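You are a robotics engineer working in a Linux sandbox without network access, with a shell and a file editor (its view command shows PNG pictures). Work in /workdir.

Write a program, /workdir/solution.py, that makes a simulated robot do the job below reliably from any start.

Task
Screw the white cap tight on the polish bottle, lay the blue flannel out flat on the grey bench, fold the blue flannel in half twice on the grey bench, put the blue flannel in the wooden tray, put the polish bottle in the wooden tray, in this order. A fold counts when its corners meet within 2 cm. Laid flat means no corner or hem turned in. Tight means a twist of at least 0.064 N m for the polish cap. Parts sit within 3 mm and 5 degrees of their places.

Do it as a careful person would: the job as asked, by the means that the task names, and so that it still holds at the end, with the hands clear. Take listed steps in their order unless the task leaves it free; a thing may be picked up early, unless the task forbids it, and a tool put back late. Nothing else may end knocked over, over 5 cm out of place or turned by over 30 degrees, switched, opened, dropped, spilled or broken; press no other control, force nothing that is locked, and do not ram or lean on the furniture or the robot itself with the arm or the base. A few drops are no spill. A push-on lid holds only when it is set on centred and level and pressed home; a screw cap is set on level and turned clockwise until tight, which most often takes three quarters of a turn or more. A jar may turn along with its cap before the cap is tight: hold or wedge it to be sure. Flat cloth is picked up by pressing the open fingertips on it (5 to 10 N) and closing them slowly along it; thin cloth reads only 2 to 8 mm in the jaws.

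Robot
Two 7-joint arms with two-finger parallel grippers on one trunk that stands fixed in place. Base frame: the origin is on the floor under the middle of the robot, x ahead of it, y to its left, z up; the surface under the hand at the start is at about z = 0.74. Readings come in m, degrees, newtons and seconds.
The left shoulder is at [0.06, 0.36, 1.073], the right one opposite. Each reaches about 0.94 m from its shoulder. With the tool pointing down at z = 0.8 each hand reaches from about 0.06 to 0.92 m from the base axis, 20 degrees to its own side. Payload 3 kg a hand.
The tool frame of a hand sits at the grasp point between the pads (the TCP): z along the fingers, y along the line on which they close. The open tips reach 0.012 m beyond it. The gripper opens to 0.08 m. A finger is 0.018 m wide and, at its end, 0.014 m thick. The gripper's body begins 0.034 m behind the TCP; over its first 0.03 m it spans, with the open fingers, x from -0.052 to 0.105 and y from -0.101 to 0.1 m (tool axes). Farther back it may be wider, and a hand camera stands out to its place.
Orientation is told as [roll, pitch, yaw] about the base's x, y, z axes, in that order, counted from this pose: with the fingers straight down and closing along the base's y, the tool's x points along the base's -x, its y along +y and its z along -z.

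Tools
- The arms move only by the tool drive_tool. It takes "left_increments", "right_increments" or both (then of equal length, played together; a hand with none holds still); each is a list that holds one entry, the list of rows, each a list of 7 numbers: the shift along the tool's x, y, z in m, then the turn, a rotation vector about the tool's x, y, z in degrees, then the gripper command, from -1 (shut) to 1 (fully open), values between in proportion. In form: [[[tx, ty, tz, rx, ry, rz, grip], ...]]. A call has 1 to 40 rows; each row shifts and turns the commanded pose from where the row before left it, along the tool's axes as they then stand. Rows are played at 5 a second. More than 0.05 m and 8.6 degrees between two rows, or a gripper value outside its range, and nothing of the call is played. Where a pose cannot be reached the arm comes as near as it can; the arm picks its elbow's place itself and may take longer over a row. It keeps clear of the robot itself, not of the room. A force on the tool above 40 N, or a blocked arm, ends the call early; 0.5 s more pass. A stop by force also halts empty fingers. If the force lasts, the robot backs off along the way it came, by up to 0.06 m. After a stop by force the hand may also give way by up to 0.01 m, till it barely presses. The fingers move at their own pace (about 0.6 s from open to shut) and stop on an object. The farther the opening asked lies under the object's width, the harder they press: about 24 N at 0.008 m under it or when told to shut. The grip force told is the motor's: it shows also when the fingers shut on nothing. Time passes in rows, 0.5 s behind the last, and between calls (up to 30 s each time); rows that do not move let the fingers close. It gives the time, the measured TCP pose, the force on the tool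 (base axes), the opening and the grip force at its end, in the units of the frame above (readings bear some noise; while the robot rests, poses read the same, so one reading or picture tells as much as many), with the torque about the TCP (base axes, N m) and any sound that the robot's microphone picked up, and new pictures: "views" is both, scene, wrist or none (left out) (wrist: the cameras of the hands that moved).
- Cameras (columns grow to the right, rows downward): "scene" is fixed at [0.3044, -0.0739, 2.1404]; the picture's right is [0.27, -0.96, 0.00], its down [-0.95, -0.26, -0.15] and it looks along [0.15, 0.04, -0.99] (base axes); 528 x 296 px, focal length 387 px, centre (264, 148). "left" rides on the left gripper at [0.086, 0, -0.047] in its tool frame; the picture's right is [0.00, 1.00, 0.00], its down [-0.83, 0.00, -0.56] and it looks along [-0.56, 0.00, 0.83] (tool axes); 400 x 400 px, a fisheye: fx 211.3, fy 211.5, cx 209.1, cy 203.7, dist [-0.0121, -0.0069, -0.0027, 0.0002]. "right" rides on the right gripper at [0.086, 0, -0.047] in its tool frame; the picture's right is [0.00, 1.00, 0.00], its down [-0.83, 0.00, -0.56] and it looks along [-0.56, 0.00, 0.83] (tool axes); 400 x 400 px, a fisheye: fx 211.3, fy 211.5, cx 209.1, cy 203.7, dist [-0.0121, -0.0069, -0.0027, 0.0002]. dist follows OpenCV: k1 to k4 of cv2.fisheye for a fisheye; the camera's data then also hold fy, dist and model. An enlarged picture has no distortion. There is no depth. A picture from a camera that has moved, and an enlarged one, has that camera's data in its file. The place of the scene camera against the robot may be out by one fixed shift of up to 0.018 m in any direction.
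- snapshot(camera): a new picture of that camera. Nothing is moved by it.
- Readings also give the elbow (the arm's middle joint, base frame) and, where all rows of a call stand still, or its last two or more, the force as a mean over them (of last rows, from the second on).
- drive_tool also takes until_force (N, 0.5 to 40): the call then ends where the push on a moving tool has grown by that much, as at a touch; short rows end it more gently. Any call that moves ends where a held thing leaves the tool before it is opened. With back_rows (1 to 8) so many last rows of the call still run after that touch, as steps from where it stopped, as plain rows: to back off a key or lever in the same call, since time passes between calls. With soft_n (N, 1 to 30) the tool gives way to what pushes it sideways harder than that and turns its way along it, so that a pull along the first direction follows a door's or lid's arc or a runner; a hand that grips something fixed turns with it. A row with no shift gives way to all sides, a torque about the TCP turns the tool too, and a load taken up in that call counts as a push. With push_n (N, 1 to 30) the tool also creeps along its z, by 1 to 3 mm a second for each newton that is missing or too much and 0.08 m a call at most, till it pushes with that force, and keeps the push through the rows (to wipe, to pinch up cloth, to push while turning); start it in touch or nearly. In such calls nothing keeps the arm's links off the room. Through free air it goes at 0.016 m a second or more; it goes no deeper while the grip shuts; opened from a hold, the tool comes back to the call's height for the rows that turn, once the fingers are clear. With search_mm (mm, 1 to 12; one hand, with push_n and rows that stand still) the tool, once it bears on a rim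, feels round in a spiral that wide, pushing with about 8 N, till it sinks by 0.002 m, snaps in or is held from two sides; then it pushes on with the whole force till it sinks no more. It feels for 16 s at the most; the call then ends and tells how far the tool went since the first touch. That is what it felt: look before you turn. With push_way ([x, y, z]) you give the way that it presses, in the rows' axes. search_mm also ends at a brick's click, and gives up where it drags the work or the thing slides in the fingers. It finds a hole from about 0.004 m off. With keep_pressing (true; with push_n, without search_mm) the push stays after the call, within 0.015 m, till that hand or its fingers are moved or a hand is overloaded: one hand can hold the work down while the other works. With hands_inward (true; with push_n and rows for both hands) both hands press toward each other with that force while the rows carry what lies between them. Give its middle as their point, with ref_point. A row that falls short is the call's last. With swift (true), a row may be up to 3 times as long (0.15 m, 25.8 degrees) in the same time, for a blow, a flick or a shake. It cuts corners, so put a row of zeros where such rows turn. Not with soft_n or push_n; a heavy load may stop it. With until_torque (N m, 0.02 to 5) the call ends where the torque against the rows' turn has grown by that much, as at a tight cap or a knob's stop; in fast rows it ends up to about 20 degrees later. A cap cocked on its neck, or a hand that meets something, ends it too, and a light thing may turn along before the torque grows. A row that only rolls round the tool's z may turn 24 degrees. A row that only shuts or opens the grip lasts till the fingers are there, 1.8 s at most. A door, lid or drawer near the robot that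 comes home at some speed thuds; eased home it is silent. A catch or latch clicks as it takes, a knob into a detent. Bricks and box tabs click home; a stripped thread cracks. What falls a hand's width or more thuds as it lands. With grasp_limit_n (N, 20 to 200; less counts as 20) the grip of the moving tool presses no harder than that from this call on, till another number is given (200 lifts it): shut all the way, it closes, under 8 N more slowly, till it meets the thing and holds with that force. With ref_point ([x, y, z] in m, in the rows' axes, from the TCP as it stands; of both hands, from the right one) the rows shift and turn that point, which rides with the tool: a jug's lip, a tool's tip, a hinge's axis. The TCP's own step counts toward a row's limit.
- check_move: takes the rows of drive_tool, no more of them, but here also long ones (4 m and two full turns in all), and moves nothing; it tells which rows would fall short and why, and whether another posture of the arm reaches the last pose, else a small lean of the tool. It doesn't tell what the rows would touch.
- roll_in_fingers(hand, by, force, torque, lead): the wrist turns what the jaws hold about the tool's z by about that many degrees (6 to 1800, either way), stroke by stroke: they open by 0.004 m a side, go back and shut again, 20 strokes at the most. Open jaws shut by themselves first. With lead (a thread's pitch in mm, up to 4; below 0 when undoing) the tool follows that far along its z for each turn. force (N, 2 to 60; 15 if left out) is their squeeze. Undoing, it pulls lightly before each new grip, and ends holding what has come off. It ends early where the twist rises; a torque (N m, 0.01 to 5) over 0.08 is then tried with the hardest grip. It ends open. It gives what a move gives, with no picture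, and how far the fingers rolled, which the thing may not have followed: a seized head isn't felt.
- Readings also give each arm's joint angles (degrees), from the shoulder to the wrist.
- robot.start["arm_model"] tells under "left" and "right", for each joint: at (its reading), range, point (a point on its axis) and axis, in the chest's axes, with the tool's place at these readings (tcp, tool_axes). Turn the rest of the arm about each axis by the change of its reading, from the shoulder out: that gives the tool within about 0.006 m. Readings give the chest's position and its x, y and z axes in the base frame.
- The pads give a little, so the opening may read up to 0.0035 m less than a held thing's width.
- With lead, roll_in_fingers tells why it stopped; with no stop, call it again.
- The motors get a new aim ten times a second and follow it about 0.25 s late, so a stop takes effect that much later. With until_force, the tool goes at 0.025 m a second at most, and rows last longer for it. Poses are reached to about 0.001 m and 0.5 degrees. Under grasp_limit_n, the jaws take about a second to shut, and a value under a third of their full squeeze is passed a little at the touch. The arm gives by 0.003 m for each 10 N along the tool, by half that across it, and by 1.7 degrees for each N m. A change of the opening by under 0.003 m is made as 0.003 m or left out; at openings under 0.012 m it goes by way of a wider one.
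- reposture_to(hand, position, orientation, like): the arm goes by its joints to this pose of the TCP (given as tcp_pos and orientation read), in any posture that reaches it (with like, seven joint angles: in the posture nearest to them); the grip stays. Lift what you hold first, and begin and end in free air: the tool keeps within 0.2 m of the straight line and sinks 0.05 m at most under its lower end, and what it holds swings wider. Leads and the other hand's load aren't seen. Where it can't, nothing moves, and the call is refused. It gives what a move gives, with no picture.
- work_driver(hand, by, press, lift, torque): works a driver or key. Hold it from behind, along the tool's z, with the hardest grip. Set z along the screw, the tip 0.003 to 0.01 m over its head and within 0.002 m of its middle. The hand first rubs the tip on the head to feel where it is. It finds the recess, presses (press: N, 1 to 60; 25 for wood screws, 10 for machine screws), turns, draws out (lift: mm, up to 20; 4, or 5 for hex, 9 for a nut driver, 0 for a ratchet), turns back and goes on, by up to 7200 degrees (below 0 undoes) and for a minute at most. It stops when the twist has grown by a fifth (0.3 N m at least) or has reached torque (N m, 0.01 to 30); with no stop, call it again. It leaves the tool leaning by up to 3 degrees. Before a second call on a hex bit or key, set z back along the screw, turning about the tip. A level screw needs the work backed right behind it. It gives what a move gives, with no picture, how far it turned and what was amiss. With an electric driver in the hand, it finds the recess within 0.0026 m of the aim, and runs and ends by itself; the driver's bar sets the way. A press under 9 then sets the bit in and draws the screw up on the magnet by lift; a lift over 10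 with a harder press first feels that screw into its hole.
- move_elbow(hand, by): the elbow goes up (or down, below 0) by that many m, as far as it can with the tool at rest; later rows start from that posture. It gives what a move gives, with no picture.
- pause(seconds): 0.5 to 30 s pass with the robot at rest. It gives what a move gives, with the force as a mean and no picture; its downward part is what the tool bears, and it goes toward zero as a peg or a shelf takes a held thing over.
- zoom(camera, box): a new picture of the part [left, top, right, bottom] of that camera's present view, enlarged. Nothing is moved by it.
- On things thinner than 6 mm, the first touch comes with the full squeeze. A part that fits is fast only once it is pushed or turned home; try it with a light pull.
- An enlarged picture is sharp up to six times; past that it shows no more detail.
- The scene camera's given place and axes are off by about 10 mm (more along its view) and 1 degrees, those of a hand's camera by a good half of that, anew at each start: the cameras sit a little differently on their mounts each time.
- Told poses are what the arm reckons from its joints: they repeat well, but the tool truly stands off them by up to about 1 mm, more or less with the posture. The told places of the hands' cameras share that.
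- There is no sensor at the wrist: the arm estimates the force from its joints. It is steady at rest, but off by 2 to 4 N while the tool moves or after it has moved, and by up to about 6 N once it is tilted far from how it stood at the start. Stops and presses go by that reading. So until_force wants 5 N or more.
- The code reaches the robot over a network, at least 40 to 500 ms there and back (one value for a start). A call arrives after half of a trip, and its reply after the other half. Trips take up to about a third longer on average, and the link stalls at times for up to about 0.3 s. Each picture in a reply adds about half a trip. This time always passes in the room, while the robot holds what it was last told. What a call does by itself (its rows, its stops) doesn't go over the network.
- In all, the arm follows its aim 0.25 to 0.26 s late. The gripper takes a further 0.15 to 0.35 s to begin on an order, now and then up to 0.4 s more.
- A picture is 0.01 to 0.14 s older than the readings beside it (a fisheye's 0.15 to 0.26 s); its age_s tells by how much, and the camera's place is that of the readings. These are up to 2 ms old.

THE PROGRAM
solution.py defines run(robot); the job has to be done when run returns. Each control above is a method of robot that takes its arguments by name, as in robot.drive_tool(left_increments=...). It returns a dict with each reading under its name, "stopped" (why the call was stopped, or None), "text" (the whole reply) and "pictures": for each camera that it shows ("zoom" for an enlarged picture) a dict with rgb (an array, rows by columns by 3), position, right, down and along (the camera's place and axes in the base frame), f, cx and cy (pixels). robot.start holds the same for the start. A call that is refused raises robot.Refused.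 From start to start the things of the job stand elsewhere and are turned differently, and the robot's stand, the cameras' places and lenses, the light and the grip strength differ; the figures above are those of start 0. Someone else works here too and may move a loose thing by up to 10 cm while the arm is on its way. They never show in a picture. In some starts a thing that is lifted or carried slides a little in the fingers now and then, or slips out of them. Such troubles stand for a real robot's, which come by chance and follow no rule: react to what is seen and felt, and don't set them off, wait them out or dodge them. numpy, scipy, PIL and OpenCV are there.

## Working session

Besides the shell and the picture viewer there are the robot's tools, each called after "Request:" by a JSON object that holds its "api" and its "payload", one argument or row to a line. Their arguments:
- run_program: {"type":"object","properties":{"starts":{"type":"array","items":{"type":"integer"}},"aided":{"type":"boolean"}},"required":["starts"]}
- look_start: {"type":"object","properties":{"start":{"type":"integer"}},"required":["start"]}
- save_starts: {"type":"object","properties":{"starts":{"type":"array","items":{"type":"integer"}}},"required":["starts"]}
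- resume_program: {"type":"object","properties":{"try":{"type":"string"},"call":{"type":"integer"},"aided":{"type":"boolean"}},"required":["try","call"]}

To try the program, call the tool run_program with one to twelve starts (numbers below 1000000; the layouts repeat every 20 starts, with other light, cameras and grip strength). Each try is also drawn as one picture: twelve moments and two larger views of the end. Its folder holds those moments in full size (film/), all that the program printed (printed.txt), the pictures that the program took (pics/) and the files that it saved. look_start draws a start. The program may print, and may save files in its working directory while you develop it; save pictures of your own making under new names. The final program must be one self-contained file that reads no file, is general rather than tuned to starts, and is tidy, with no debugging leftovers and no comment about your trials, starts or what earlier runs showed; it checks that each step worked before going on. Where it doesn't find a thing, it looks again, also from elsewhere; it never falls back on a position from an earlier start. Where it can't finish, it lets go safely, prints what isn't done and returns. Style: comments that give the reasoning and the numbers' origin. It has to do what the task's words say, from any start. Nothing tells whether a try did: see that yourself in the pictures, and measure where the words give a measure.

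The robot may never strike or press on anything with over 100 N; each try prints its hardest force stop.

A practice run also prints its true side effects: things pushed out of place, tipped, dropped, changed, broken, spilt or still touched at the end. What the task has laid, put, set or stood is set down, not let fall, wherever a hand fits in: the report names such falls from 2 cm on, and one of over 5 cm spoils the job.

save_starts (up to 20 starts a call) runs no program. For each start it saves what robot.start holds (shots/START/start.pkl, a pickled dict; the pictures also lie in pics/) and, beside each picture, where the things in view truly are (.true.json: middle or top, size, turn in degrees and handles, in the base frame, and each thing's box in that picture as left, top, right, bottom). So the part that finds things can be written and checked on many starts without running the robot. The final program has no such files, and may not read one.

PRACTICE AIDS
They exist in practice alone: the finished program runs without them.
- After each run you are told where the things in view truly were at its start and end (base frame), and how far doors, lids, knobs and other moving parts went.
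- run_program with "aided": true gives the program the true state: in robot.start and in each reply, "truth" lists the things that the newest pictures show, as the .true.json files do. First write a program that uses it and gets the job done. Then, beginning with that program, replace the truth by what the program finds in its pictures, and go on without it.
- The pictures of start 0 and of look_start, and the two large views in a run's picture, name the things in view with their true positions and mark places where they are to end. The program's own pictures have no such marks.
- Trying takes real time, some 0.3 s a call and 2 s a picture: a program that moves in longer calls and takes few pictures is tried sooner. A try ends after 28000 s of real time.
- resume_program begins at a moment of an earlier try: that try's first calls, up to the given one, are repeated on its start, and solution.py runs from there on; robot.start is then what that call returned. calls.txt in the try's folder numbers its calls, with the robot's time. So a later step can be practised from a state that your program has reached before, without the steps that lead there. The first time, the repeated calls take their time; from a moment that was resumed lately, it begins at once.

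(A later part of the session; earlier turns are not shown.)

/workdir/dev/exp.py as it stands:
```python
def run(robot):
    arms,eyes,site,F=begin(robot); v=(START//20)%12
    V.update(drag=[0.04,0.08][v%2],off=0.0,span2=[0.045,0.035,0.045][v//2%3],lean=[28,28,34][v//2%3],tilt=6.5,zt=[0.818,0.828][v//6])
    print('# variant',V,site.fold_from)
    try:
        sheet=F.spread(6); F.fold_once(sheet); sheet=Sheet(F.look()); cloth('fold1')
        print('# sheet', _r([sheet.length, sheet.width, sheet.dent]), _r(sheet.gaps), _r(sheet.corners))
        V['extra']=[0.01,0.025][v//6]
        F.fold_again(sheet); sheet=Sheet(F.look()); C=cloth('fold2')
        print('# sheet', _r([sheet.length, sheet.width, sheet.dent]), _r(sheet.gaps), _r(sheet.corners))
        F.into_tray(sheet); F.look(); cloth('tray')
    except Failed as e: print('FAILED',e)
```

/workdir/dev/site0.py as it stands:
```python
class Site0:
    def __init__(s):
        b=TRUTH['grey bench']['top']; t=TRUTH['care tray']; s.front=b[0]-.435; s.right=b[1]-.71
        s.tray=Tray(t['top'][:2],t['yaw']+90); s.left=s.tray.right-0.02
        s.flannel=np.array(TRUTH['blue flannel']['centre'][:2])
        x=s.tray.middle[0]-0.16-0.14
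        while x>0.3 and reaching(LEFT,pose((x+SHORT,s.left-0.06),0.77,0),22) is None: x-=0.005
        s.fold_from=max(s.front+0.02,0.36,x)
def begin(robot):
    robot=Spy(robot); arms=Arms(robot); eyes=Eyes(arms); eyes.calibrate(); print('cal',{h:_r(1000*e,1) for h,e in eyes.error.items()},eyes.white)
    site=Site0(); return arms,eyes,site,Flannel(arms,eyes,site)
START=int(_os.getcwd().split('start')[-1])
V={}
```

View /workdir/dev/m.png

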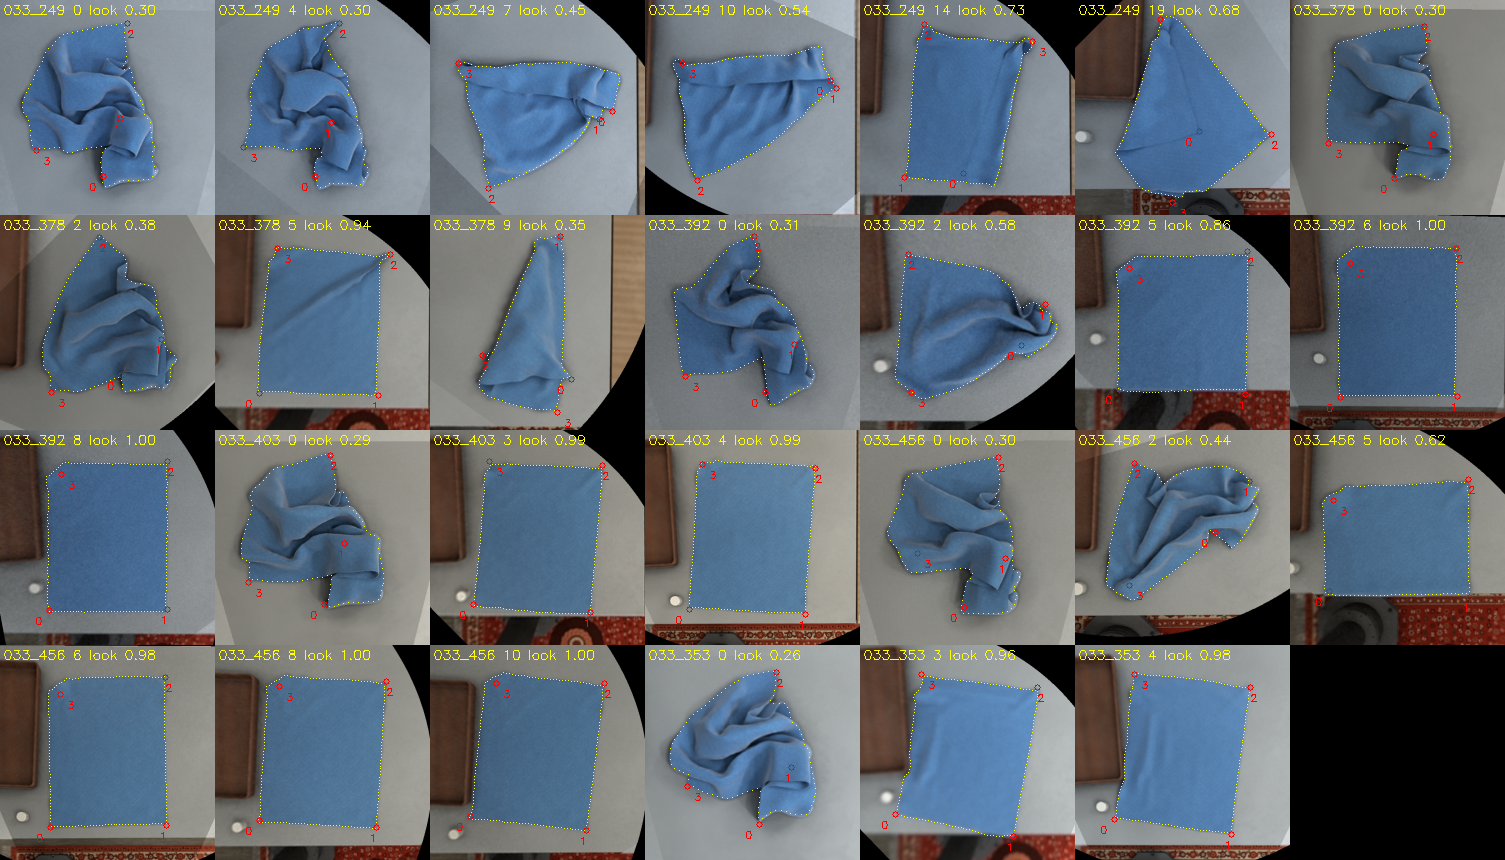

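```bash
cd /workdir; ls; ls src dev; wc -l src/*.py dev/*.py; cat dev/mk.sh
```

```text
dev
pics
runs
shots
solution.py
src
start0
dev:
acc.py
ba.py
cal.py
cor.py
exp.py
exp029.py
exp030.py
exp_fold_conv.py
exp_mid1.py
flat9.py
fs.py
hook.py
keeps.py
lay.py
lib0.py
lib1.py
lib2.py
looks.pkl
looks.py
looks_all.py
m.png
m2.png
mk.sh
mock.py
mont.py
names.py
ov.py
ov0.png
ov1.png
pair.py
pm.py
site0.py
src.py
src_031
st.py
t1.py
t10.py
t2.py
t3.py
t4.py
t5.py
t6.py
t7.py
t8.py
t9.py
var.py
vis.py

src:
a_motion.py
b_vision.py
c_cloth.py
   191 src/a_motion.py
   361 src/b_vision.py
   495 src/c_cloth.py
     8 dev/acc.py
    43 dev/ba.py
    38 dev/cal.py
    58 dev/cor.py
    12 dev/exp.py
   101 dev/exp029.py
    39 dev/exp030.py
    29 dev/exp_fold_conv.py
    43 dev/exp_mid1.py
    24 dev/flat9.py
     9 dev/fs.py
    31 dev/hook.py
    17 dev/keeps.py
    13 dev/lay.py
    59 dev/lib0.py
    62 dev/lib1.py
    94 dev/lib2.py
    11 dev/looks.py
    11 dev/looks_all.py
    82 dev/mock.py
    14 dev/mont.py
    17 dev/names.py
    16 dev/ov.py
    34 dev/pair.py
    16 dev/pm.py
    13 dev/site0.py
     9 dev/src.py
    14 dev/st.py
     9 dev/t1.py
    10 dev/t10.py
    11 dev/t2.py
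     9 dev/t3.py
    10 dev/t4.py
    14 dev/t5.py
    29 dev/t6.py
     9 dev/t7.py
     5 dev/t8.py
    14 dev/t9.py
     2 dev/var.py
    19 dev/vis.py
  2105 total
cd /workdir; cat src/a_motion.py src/b_vision.py src/c_cloth.py dev/hook.py dev/site0.py dev/exp.py > solution.py; python3 -c "import ast;ast.parse(open('solution.py').read())"
python3 dev/names.py solution.py
```

```bash
cd /workdir; cat src/a_motion.py
```

```text
import cv2
import numpy as np
from scipy.ndimage import gaussian_filter1d
from scipy.optimize import least_squares
from scipy.spatial.transform import Rotation

LEFT, RIGHT = HANDS = ("left", "right")
SIDE = {LEFT: 1, RIGHT: -1}
OTHER = {LEFT: RIGHT, RIGHT: LEFT}
SHOULDER = {h: np.array([0.06, 0.36 * SIDE[h], 1.073]) for h in HANDS}
BENCH = 0.74            # height of the bench top
TIPS = 0.012            # the fingertips reach this far beyond the TCP
CLEAR = 0.88            # TCP height at which the tips pass over all loose things


class Failed(Exception):
    """A step could not be done; the text says which."""


# ---------------------------------------------------------------- geometry

def unit(v):
    return np.asarray(v, float) / np.linalg.norm(v)


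def bearing(v):
    return float(np.degrees(np.arctan2(v[1], v[0])))


def heading(angle):
    return np.array([np.cos(np.radians(angle)), np.sin(np.radians(angle))])


def leftward(v):
    return np.array([-v[1], v[0]])


def wrap(angle):
    return (angle + 180) % 360 - 180


def pose(xy, z, yaw, lean=(0, 0)):
    """A hand's pose: TCP, yaw (not wrapped, so it tells the way the wrist is wound) and
    lean (level direction in which the fingers point, times their angle from straight down)."""
    return np.array([xy[0], xy[1], z, yaw, lean[0], lean[1]], float)


def moved(q, by=(0, 0), up=0.0, z=None, yaw=None, lean=None):
    return pose(q[:2] + by, q[2] + up if z is None else z,
                q[3] if yaw is None else yaw, q[4:] if lean is None else lean)


def tool_axes(q):
    turn = (Rotation.from_rotvec([q[5], -q[4], 0], degrees=True)
            * Rotation.from_euler("z", q[3], degrees=True))
    return turn.as_matrix() @ np.diag([-1.0, 1.0, -1.0])


def outward(hand, xy):
    return unit(np.asarray(xy)[:2] - SHOULDER[hand][:2])


def yaw_fits(hand, xy, yaw, margin=12):
    """The last joint turns from -209 to 119 degrees, counted from the arm's direction."""
    return -209 + margin <= SIDE[hand] * (yaw - bearing(outward(hand, xy))) <= 119 - margin


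def stretch(hand, q):
    """From the shoulder to the wrist's middle, which by the arm model lies 0.21 m behind
    the TCP and 0.088 m beside the tool's axis."""
    axis = tool_axes(q)[:, 2]
    arm = q[:3] - 0.21 * axis - SHOULDER[hand]
    along = arm @ axis
    return np.hypot(along, np.linalg.norm(arm - along * axis) - 0.088)


def in_reach(hand, q, spare=0.008):
    """The elbow's range lets the wrist be 0.213 to 0.719 m from the shoulder."""
    return 0.213 + 2 * spare <= stretch(hand, q) <= 0.719 - spare


def reaching(hand, q, most=45, way=None):
    """The pose, leaned just so far that the arm reaches it; None if `most` degrees won't do."""
    if way is None:
        way = outward(hand, q) * (1 if stretch(hand, q) > 0.4 else -1)
    for angle in range(most + 1):
        leaned = moved(q, lean=q[4:] + angle * way)
        if in_reach(hand, leaned):
            return leaned
    return None


def kept_over(q, height):
    """The pose, raised so far that the gripper's body and camera stay above this height."""
    corners = np.array([[x, y, z] for x, side, z in ((-0.052, 0.03, -0.034), (-0.032, 0.1, -0.034),
                                                     (0.032, 0.1, -0.034), (0.11, 0.02, -0.04))
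                        for y in (-side, side)])
    return moved(q, z=max(q[2], height - (corners @ tool_axes(q)[2]).min()))


def fitting_yaw(hand, xy, yaw, near):
    """The yaw, give or take whole turns, that the wrist can take and that is nearest to `near`."""
    fits = [y for y in wrap(yaw) + np.array([-360, 0, 360]) if yaw_fits(hand, xy, y)]
    return min(fits, key=lambda y: abs(y - near), default=None)


# ---------------------------------------------------------------- motion

class Arms:
    """Drives the hands through way points: a pose, (pose, opening) or (None, opening).
    A pose that is too far or too near for the arm is leaned into its reach."""

    def __init__(self, robot):
        self.robot = robot
        self.pose, self.width = {}, {}
        self.note(robot.start)
        self.opening = {h: 0.0 if robot.start[h + "_grasp_force"] > 3 else min(0.08, self.width[h])
                        for h in HANDS}

    def note(self, reply):
        self.reply = reply
        for hand in HANDS:
            if hand + "_tcp_pos" not in reply:
                continue
            tcp = np.array(reply[hand + "_tcp_pos"])
            turn = Rotation.from_euler("xyz", reply[hand + "_orientation"], degrees=True)
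            fingers = turn.apply([0, 0, -1.0])
            level = max(np.hypot(*fingers[:2]), 1e-9)
            lean = fingers[:2] / level * np.degrees(np.arctan2(level, -fingers[2]))
            upright = Rotation.from_rotvec([lean[1], -lean[0], 0], degrees=True).inv() * turn
            wound = bearing(outward(hand, tcp)) + SIDE[hand] * reply[hand + "_joint angles"][6]
            yaw = wound + wrap(upright.as_rotvec(degrees=True)[2] - wound)
            self.pose[hand] = pose(tcp, tcp[2], yaw, lean)
            self.width[hand] = reply[hand + "_width"]
        return reply

    def rows(self, paths, step, turn):
        here = {h: self.pose[h] for h in paths}
        opening = dict(self.opening)
        rows = {h: [] for h in paths}
        for k in range(max(map(len, paths.values()))):
            way = {}
            for hand, path in paths.items():
                point = path[min(k, len(path) - 1)]
                goal, width = point if isinstance(point, tuple) else (point, None)
                leaned = None if goal is None else reaching(hand, goal)
                way[hand] = np.zeros(6) if goal is None else (goal if leaned is None else leaned) - here[hand]
                opening[hand] = opening[hand] if width is None else width
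            count = int(np.ceil(max(1, *(max(np.linalg.norm(w[:3]) / step, np.linalg.norm(w[3:]) / turn)
                                         for w in way.values()))))
            for hand in paths:
                for _ in range(count):
                    axes = tool_axes(here[hand])
                    here[hand] = here[hand] + way[hand] / count
                    spin = Rotation.from_matrix(axes.T @ tool_axes(here[hand])).as_rotvec(degrees=True)
                    shift = axes.T @ way[hand][:3] / count
                    rows[hand].append([float(v) for v in (*shift, *spin, opening[hand] / 0.04 - 1)])
        return rows

    def can(self, paths):
        """Whether the arms reach the whole way without meeting each other or the trunk."""
        rows = self.rows(paths, 0.1, 20)
        reply = self.robot.check_move(**{h + "_increments": [r[:40]] for h, r in rows.items()})
        return "short" not in reply["text"]

    def go(self, paths, step=0.045, turn=7.5, look=False, **options):
        """True if the way was gone to its end."""
        rows = self.rows(paths, step, turn)
        if look:
            # a still row lets the arm settle, as the picture is older than the readings
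            rows = {h: r + [[0.0] * 6 + r[-1][6:]] for h, r in rows.items()}
        count = len(next(iter(rows.values())))
        for first in range(0, count, 40):
            part = {h + "_increments": [r[first:first + 40]] for h, r in rows.items()}
            if look and first + 40 >= count:
                part["views"] = "wrist"
            reply = self.note(self.robot.drive_tool(**part, **options))
            for hand in paths:
                self.opening[hand] = (rows[hand][first:first + 40][-1][6] + 1) * 0.04
            if reply["stopped"] or "out of reach" in reply["text"]:
                return False
        return True

    def must(self, paths, **options):
        if not self.go(paths, **options):
            raise Blocked(self.reply["stopped"] or "a pose was out of reach")


class Blocked(Failed):
    """A move ended early."""
```

```bash
cd /workdir; cat src/b_vision.py
```

```text
# ---------------------------------------------------------------- cameras

def project(picture, points):
    ray = np.asarray(points, float) - picture["position"]
    x, y, z = ray @ picture["right"], ray @ picture["down"], ray @ picture["along"]
    if picture.get("model") == "fisheye":
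        radius = np.hypot(x, y) + 1e-12
        angle = np.arctan2(radius, z)
        scale = angle * np.polyval([*picture["dist"][::-1], 1], angle ** 2) / radius
    else:
        scale = 1 / np.maximum(z, 1e-6)
    return np.stack([picture["cx"] + picture["f"] * x * scale,
                     picture["cy"] + picture.get("fy", picture["f"]) * y * scale], -1)


def remounted(picture, error):
    """The picture with its camera shifted and turned by the mount's error, given in tool axes."""
    axes, change = picture["tool"], error - picture.get("error", 0)
    turn = Rotation.from_rotvec(axes @ change[3:]).as_matrix()
    return dict(picture, error=error, position=picture["position"] + axes @ change[:3],
                **{name: turn @ picture[name] for name in ("right", "down", "along")})


def find_pads(pictures, tcp):
    """The last picture, a point on each open pad, and the pixels at which these show.

    The pads are the only thing that is dark in pictures from different places. The point is where
    a pad's end meets its innermost bulge, at (0.0065, +-0.0368, 0.011) in the tool frame."""
    axes = pictures[-1]["tool"]
    grey = np.max([p["rgb"].mean(2) / np.median(p["rgb"][100:300, 100:300]) for p in pictures], 0)
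    grey = cv2.GaussianBlur(grey, (0, 0), 0.7)
    seen = []
    for side in (-1, 1):
        corner = project(pictures[-1], tcp + axes @ [0, side * 0.043, 0.003]).astype(int) - 45
        patch = cv2.resize(grey[corner[1]:corner[1] + 90, corner[0]:corner[0] + 90], None,
                           fx=4, fy=4, interpolation=cv2.INTER_CUBIC)
        dark = patch < 0.52 * np.percentile(patch, 4) + 0.48 * np.median(patch)
        dark = cv2.morphologyEx(dark.astype("u1"), cv2.MORPH_OPEN, disc(25))
        _, labels, stats, middles = cv2.connectedComponentsWithStats(dark)
        weight = stats[1:, cv2.CC_STAT_AREA] / (1 + ((middles[1:] - 180) ** 2).sum(1) / 100 ** 2)
        if len(weight) == 0:
            return None
        rows, columns = np.nonzero(labels == 1 + np.argmax(weight))
        if not 8000 < len(rows) < 30000:        # a pad covers about 28 x 42 px, here 4 times enlarged
            return None
        end = np.percentile(rows, 2)
        bulge = np.percentile(columns[rows < end + 104], 50 - 48 * side)
        seen.append(corner + (np.array([bulge, end]) + 0.5) / 4 - 0.5)
    marks = tcp + np.array([[0.0065, -0.0368, 0.011], [0.0065, 0.0368, 0.011]]) @ axes.T
    return pictures[-1], marks, np.array(seen)


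def fit_mount(pads, views=()):
    """The mount's error that best explains where the pads show and, in `views`, the same points
    on the bench as (picture, places). Returns it with the points' true places and the misfit."""
    spread = np.repeat([0.005, 0.009], 3)       # of the mounts: half the scene camera's, in m and radians
    known = [(pads[0], pads[1], pads[2])] if pads else []
    shown = [(picture, project(picture, on_bench(places))) for picture, places in views]

    def misfit(x):
        off = [(project(remounted(p, x[:6]), marks) - seen) / 0.7 for p, marks, seen in known]
        off += [(project(remounted(p, x[:6]), on_bench(x[6:])) - seen) / 0.4 for p, seen in shown]
        return np.concatenate([x[:6] / spread] + [part.ravel() for part in off])

    fit = least_squares(misfit, np.append(np.zeros(6), views[0][1] if views else []), x_scale=0.005)
    return fit.x[:6], fit.x[6:].reshape(-1, 2), fit.cost


def on_bench(places, z=BENCH + 0.002):
    places = np.reshape(places, (-1, 2))
    return np.c_[places, np.full(len(places), z)]


def disc(size):
    return cv2.getStructuringElement(cv2.MORPH_ELLIPSE, (size, size))


class Plan:
    """A picture redrawn as seen from straight above, true to scale at one height."""

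    def __init__(self, pictures, middle, half, z=BENCH + 0.002, grain=0.001):
        self.grain, self.z = grain, z
        self.origin = np.asarray(middle, float)[:2] - half
        size = np.round(2 * np.broadcast_to(half, 2) / grain).astype(int)
        self.xy = self.place(np.stack(np.meshgrid(np.arange(size[0]), np.arange(size[1])), -1))
        points = np.dstack([self.xy, np.full(self.xy.shape[:2], z)])
        self.rgb = np.zeros((size[1], size[0], 3), "f4")
        self.seen = np.zeros((size[1], size[0]), bool)
        for picture in pictures:
            pixel = project(picture, points).astype("f4")
            height, width = picture["rgb"].shape[:2]
            inside = (pixel > 1).all(-1) & (pixel < [width - 2, height - 2]).all(-1)
            inside &= open_view(picture, points)
            rgb = cv2.remap(picture["rgb"], pixel[..., 0], pixel[..., 1], cv2.INTER_CUBIC)
            self.rgb[inside] = rgb[inside]
            self.seen |= inside

    def place(self, pixel):
        return self.origin + (np.asarray(pixel) + 0.5) * self.grain

    def tint(self, white):
        """Logarithms of red and of blue over green, less those of the grey bench."""
        return tints(cv2.GaussianBlur(self.rgb, (0, 0), 0.8)) - white

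    def outlines(self, mask):
        """The outlines of a mask's blobs in the base frame, the largest first."""
        found = cv2.findContours(mask.astype("u1"), cv2.RETR_EXTERNAL, cv2.CHAIN_APPROX_NONE)[0]
        return [self.place(c[:, 0]) for c in sorted(found, key=cv2.contourArea, reverse=True)]


def open_view(picture, points):
    """Which points lie within the lens's circle and short of the fingers, 14 degrees below its axis."""
    ray = points - picture["position"]
    along = ray @ picture["along"]
    return (along > 0.59 * np.linalg.norm(ray, axis=-1)) & (ray @ picture["down"] < 0.25 * along)


def tints(rgb):
    level = np.log(np.asarray(rgb, "f4") + 8)
    return level[..., [0, 2]] - level[..., [1]]


def area(outline):
    return cv2.contourArea(np.asarray(outline, "f4"))


# ---------------------------------------------------------------- the flannel in pictures

def blue_mask(plan, white):
    """The flannel is 0.75 bluer than red, so its edge lies at half that; the sheen on its
    ridges brings it down to 0.2. Teal things are no bluer than they are green."""
    tint = plan.tint(white)
    blueness = (tint[..., 1] - tint[..., 0]) * (plan.seen & (tint[..., 1] > 0.04))
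    sheen = cv2.erode((blueness > 0.18).astype("u1"), disc(5))
    return cv2.morphologyEx((blueness > 0.38) | sheen, cv2.MORPH_CLOSE, disc(3))


def flannel_outline(plan, white):
    """The outline of the largest blue patch, a point each millimetre, counter-clockwise."""
    found = plan.outlines(blue_mask(plan, white))
    if not found or area(found[0]) < 0.02 ** 2:
        return None
    line = gaussian_filter1d(found[0], 1.0, axis=0, mode="wrap")
    if cv2.contourArea(line.astype("f4"), True) < 0:
        line = line[::-1]
    line = np.vstack([line, line[:1]])
    length = np.append(0, np.cumsum(np.linalg.norm(np.diff(line, axis=0), axis=1)))
    steps = np.arange(0, length[-1], 0.001)
    return np.stack([np.interp(steps, length, line[:, k]) for k in (0, 1)], 1)


BLUNT = 3.0      # the flaw from which a bend no longer passes for a corner


class Corner:
    """A corner of an outline: tip, way (unit bisector, inward), angle, index on the outline,
    and flaw: about 1 or less for a cut corner lying flat, more for the rounded bend of a fold."""

    def __init__(self, outline, index):
        hems, bend = [], 0
        for side in (-1, 1):
            hem = outline[(index + side * np.arange(4, 25)) % len(outline)]
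            middle = hem.mean(0)
            along, across = np.linalg.svd(hem - middle)[2]
            hems.append((middle, along * np.sign(along @ (middle - outline[index]))))
            bend = max(bend, np.abs((hem - middle) @ across).max())
        (a, along_a), (b, along_b) = hems
        self.tip = a + along_a * np.linalg.lstsq(np.c_[along_a, -along_b], b - a, rcond=None)[0][0]
        self.way = unit(along_a + along_b)
        self.angle = np.degrees(np.arccos(np.clip(along_a @ along_b, -1, 1)))
        self.index = index
        blunt = np.linalg.norm(outline - self.tip, axis=1).min()
        self.flaw = abs(self.angle - 90) / 25 + bend / 0.001 + max(0, blunt - 0.002) / 0.002


def corners_of(outline, arm=12, widest=135):
    """Where the outline bends outward by more than 45 degrees within `arm` millimetres."""
    back, ahead = np.roll(outline, arm, 0) - outline, np.roll(outline, -arm, 0) - outline
    cross = ahead[:, 0] * back[:, 1] - ahead[:, 1] * back[:, 0]
    angle = np.degrees(np.arctan2(cross, (back * ahead).sum(1))) % 360
    sharpest = np.min([np.roll(angle, k) for k in range(-arm, arm + 1)], 0)
    return [Corner(outline, i) for i in np.nonzero((angle < widest) & (angle == sharpest))[0]]


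def holds_on(outline, point):
    """The places to pinch: corners, blunt bends, under which a corner is often tucked, and
    the place nearest to a point."""
    found = [c for c in corners_of(outline) if c.flaw < BLUNT]
    nearest = np.linalg.norm(outline - point, axis=1).argmin()
    for bend in corners_of(outline, 40) + [Corner(outline, nearest)]:
        tip = outline[bend.index]
        if all(np.linalg.norm(c.tip - tip) > 0.035 for c in found):
            bend.tip, bend.flaw = tip, BLUNT
            bend.way = leftward(unit(outline[(bend.index + 25) % len(outline)] - outline[bend.index - 25]))
            found.append(bend)
    return found


class Sheet:
    """Straight lines through the four sides of an outline. Their `corners` come in the order
    near left, near right, far right, far left; `gaps` tells how far the cloth stays off each,
    and `dent` how far it strays from the lines elsewhere."""

    def __init__(self, outline):
        box = cv2.boxPoints(cv2.minAreaRect(outline.astype("f4"))).astype(float)
        box = box[np.argsort([(bearing(p - box.mean(0)) - 90) % 360 for p in box])]
        sides = np.roll(box, -1, 0) - box
        depths = np.array([(outline - a) @ leftward(unit(side)) for a, side in zip(box, sides)])
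        normals, offsets = [], []
        for k, (a, side) in enumerate(zip(box, sides)):
            hem = outline[(depths.argmin(0) == k) & (np.abs((outline - a) @ side / (side @ side) - 0.5) < 0.38)]
            line = [*unit(side), *a]
            if len(hem) > 20:
                line = cv2.fitLine((1000 * hem).astype("f4"), cv2.DIST_HUBER, 0, 0.01, 0.01).ravel() / [1, 1, 1000, 1000]
            normals.append(leftward(line[:2]))
            offsets.append(normals[-1] @ line[2:])
        normals, offsets = np.array(normals), np.array(offsets)
        self.place(np.array([np.linalg.lstsq(normals[[k - 1, k]], offsets[[k - 1, k]], rcond=None)[0]
                             for k in range(4)]))
        to_corners = np.linalg.norm(outline[:, None] - self.corners, axis=-1)
        self.gaps = to_corners.min(0)
        self.dent = np.abs(outline @ normals.T - offsets).min(1)[to_corners.min(1) > 0.05].max(initial=0)
        self.outline = outline

    def place(self, corners):
        self.corners, self.middle = corners, corners.mean(0)
        lengthwise = (corners[2] + corners[3] - corners[0] - corners[1]) / 2
        self.ahead, self.length = unit(lengthwise), np.linalg.norm(lengthwise)
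        self.left = leftward(self.ahead)
        self.width = (corners[0] + corners[3] - corners[1] - corners[2]) @ self.left / 2


def edge_along(outline, point, way):
    """Where the outline is met on going from `point` along `way`, over a fingertip's width."""
    ahead, aside = ((outline - point) @ np.c_[way, leftward(way)]).T
    met = ahead[(np.abs(aside) < 0.008) & (ahead > 0)]
    if len(met) == 0:
        raise Failed("an edge of the flannel is not to be seen")
    return point + way * np.median(met[met < met.min() + 0.015])


# ---------------------------------------------------------------- the hard things in pictures

TRAY = np.array([0.32, 0.235])      # outside; its rim is 0.025 high and 0.005 thick
RIM, FLOOR = BENCH + 0.025, BENCH + 0.005
CAP_RADIUS, CAP_HEIGHT = 0.0125, 0.017
NECK = BENCH + 0.1055               # the white insert in the bottle's mouth, 0.0165 across
CAPPED = BENCH + 0.108              # the top of the cap once it is screwed down
BOTTLE_RADIUS = 0.021


def grey_mask(plan, white):
    """The bare bench: no tint, and neither much darker nor much lighter than most of it."""
    level = cv2.GaussianBlur(plan.rgb.mean(2), (0, 0), 0.8)
    plain = plan.seen & (np.abs(plan.tint(white)).max(2) < 0.07)
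    usual = np.percentile(level[plain], 60) if plain.any() else 1
    return plain & (level > 0.55 * usual) & (level < 1.35 * usual)


def front_edge(picture, white):
    """The x of the bench's front edge, where the largest grey patch ends toward the robot."""
    plan = Plan([picture], (0.42, picture["position"][1]), (0.27, 0.2), z=BENCH, grain=0.002)
    grey = cv2.morphologyEx(grey_mask(plan, white).astype("u1"), cv2.MORPH_OPEN, disc(9))
    _, labels, stats, _ = cv2.connectedComponentsWithStats(grey)
    bench = labels == 1 + np.argmax(stats[1:, cv2.CC_STAT_AREA])
    return plan.origin[0] + plan.grain * np.median(bench.argmax(1)[bench.any(1)])


class Tray:
    """`along` points down its length, away from the robot, and `across` to its left."""

    def __init__(self, middle, yaw):
        self.middle, self.along, self.across = np.array(middle), heading(yaw), heading(yaw + 90)
        self.right = self.at(0, -TRAY[1] / 2)[1] - TRAY[0] / 2 * abs(self.along[1])

    def at(self, along, across):
        return self.middle + along * self.along + across * self.across

    def local(self, points):
        return (np.asarray(points) - self.middle) @ np.c_[self.along, self.across]

    def outside(self, points):
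        return (np.abs(self.local(points)) - TRAY / 2).max(-1)


def find_tray(picture, white):
    """Fits the tray's outline to a dark brown patch: red 0.37 over green, where the light
    wood of the next bench has 0.17. The flannel may lie in it."""
    plan = Plan([picture], (0.7, picture["position"][1]), (0.38, 0.5), z=RIM, grain=0.002)
    tint = plan.tint(white)
    brown = plan.seen & (tint[..., 0] > 0.24) & (tint[..., 1] < -0.1)
    inner = cv2.erode(plan.seen.astype("u1"), disc(7))
    for outline in plan.outlines(cv2.morphologyEx(brown.astype("u1"), cv2.MORPH_CLOSE, disc(3)))[:3]:
        column, row = ((outline - plan.origin) / plan.grain).astype(int).T
        edge = outline[inner[row, column] > 0]
        middle, _, yaw = cv2.minAreaRect(outline.astype("f4"))
        if len(edge) < 150:
            continue
        fit = least_squares(lambda p: Tray(p[:2], p[2]).outside(edge) + 0.001, [*middle, (yaw + 45) % 90 - 45],
                            loss="cauchy", f_scale=0.004, x_scale=[0.01, 0.01, 3])
        tray = Tray(fit.x[:2], fit.x[2])
        on_rim = tray.local(edge[np.abs(fit.fun) < 0.008])
        if len(on_rim) > 0.5 * len(edge) and np.all(np.ptp(on_rim, axis=0) > (0.1, 0.21)):
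            return tray
    return None


def white_discs(picture, white, middle, half, z, radius):
    """Middles of white discs of this radius at this height, the clearest first. A third of
    the rim may be faint, since a cap's white wall adjoins its top on the camera's side."""
    plan = Plan([picture], middle, half, z, 0.0005 if half < 0.08 else 0.001)
    level = cv2.GaussianBlur(np.log(np.maximum(plan.rgb[..., 2], 0) + 8), (0, 0), 0.7)
    ways = heading(np.arange(0, 360, 15)).T

    def ring(image, size):
        return np.array([cv2.warpAffine(image, np.c_[np.eye(2), -way * size / plan.grain], image.shape[::-1])
                         for way in ways])

    score = np.sort(ring(level, radius - 0.003) - ring(level, radius + 0.003), 0)[8]
    plain = (plan.seen & (np.abs(plan.tint(white)).max(2) < 0.12)).astype("f4")
    score *= (ring(plain, radius / 2).mean(0) > 0.8) & (ring(plan.seen.astype("f4"), radius + 0.004).min(0) > 0.9)
    steps = ring(level, radius - 0.001) - ring(level, radius + 0.001)
    near = int(0.007 / plan.grain)
    peaks = np.argwhere((score > 0.1) & (score == cv2.dilate(score, disc(3 * near | 1))))
    found = []
    for row, column in sorted(peaks, key=lambda p: -score[tuple(p)]):
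        part = np.s_[row - near:row + near + 1, column - near:column + near + 1]
        free = ways @ unit(plan.xy[row, column] - picture["position"][:2]) > -0.3
        fit = np.tanh(steps[free][(np.s_[:], *part)] / 0.3).mean(0)
        weight = np.maximum(fit - 0.85 * fit.max(), 1e-6)
        found.append(np.average(plan.xy[part].reshape(-1, 2), 0, weight.ravel()))
    return found


def colours_at(picture, white, points):
    pixel = project(picture, points).astype("f4")[None]
    return tints(cv2.remap(picture["rgb"], pixel[..., 0], pixel[..., 1], cv2.INTER_LINEAR)[0]) - white


def circle(xy, radius, z):
    return np.array([[*(xy[:2] + radius * heading(a)), z] for a in range(0, 360, 15)])


def find_bottle(picture, white, middle, half, capped):
    """The bottle is a white top over an amber shoulder, 1.0 redder than blue; the tray has 0.6."""
    z, radius = (CAPPED, CAP_RADIUS) if capped else (NECK, 0.0082)
    for xy in white_discs(picture, white, middle, half, z, radius):
        tint = colours_at(picture, white, circle(xy, 0.017, BENCH + 0.075))
        if np.mean((tint[:, 0] - tint[:, 1] > 0.72) & (tint[:, 1] < -0.25)) > 0.5:
            return xy
    return None


def find_caps(picture, white, middle, half):
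    """White discs with plain bench round them."""
    for xy in white_discs(picture, white, middle, half, BENCH + CAP_HEIGHT, CAP_RADIUS):
        plain = [np.mean(np.abs(colours_at(picture, white, circle(xy, radius, z))).max(1) < 0.12)
                 for radius, z in ((0.017, BENCH + CAP_HEIGHT), (0.03, BENCH))]
        if plain[0] > 0.8 and plain[1] > 0.5:
            yield xy
```

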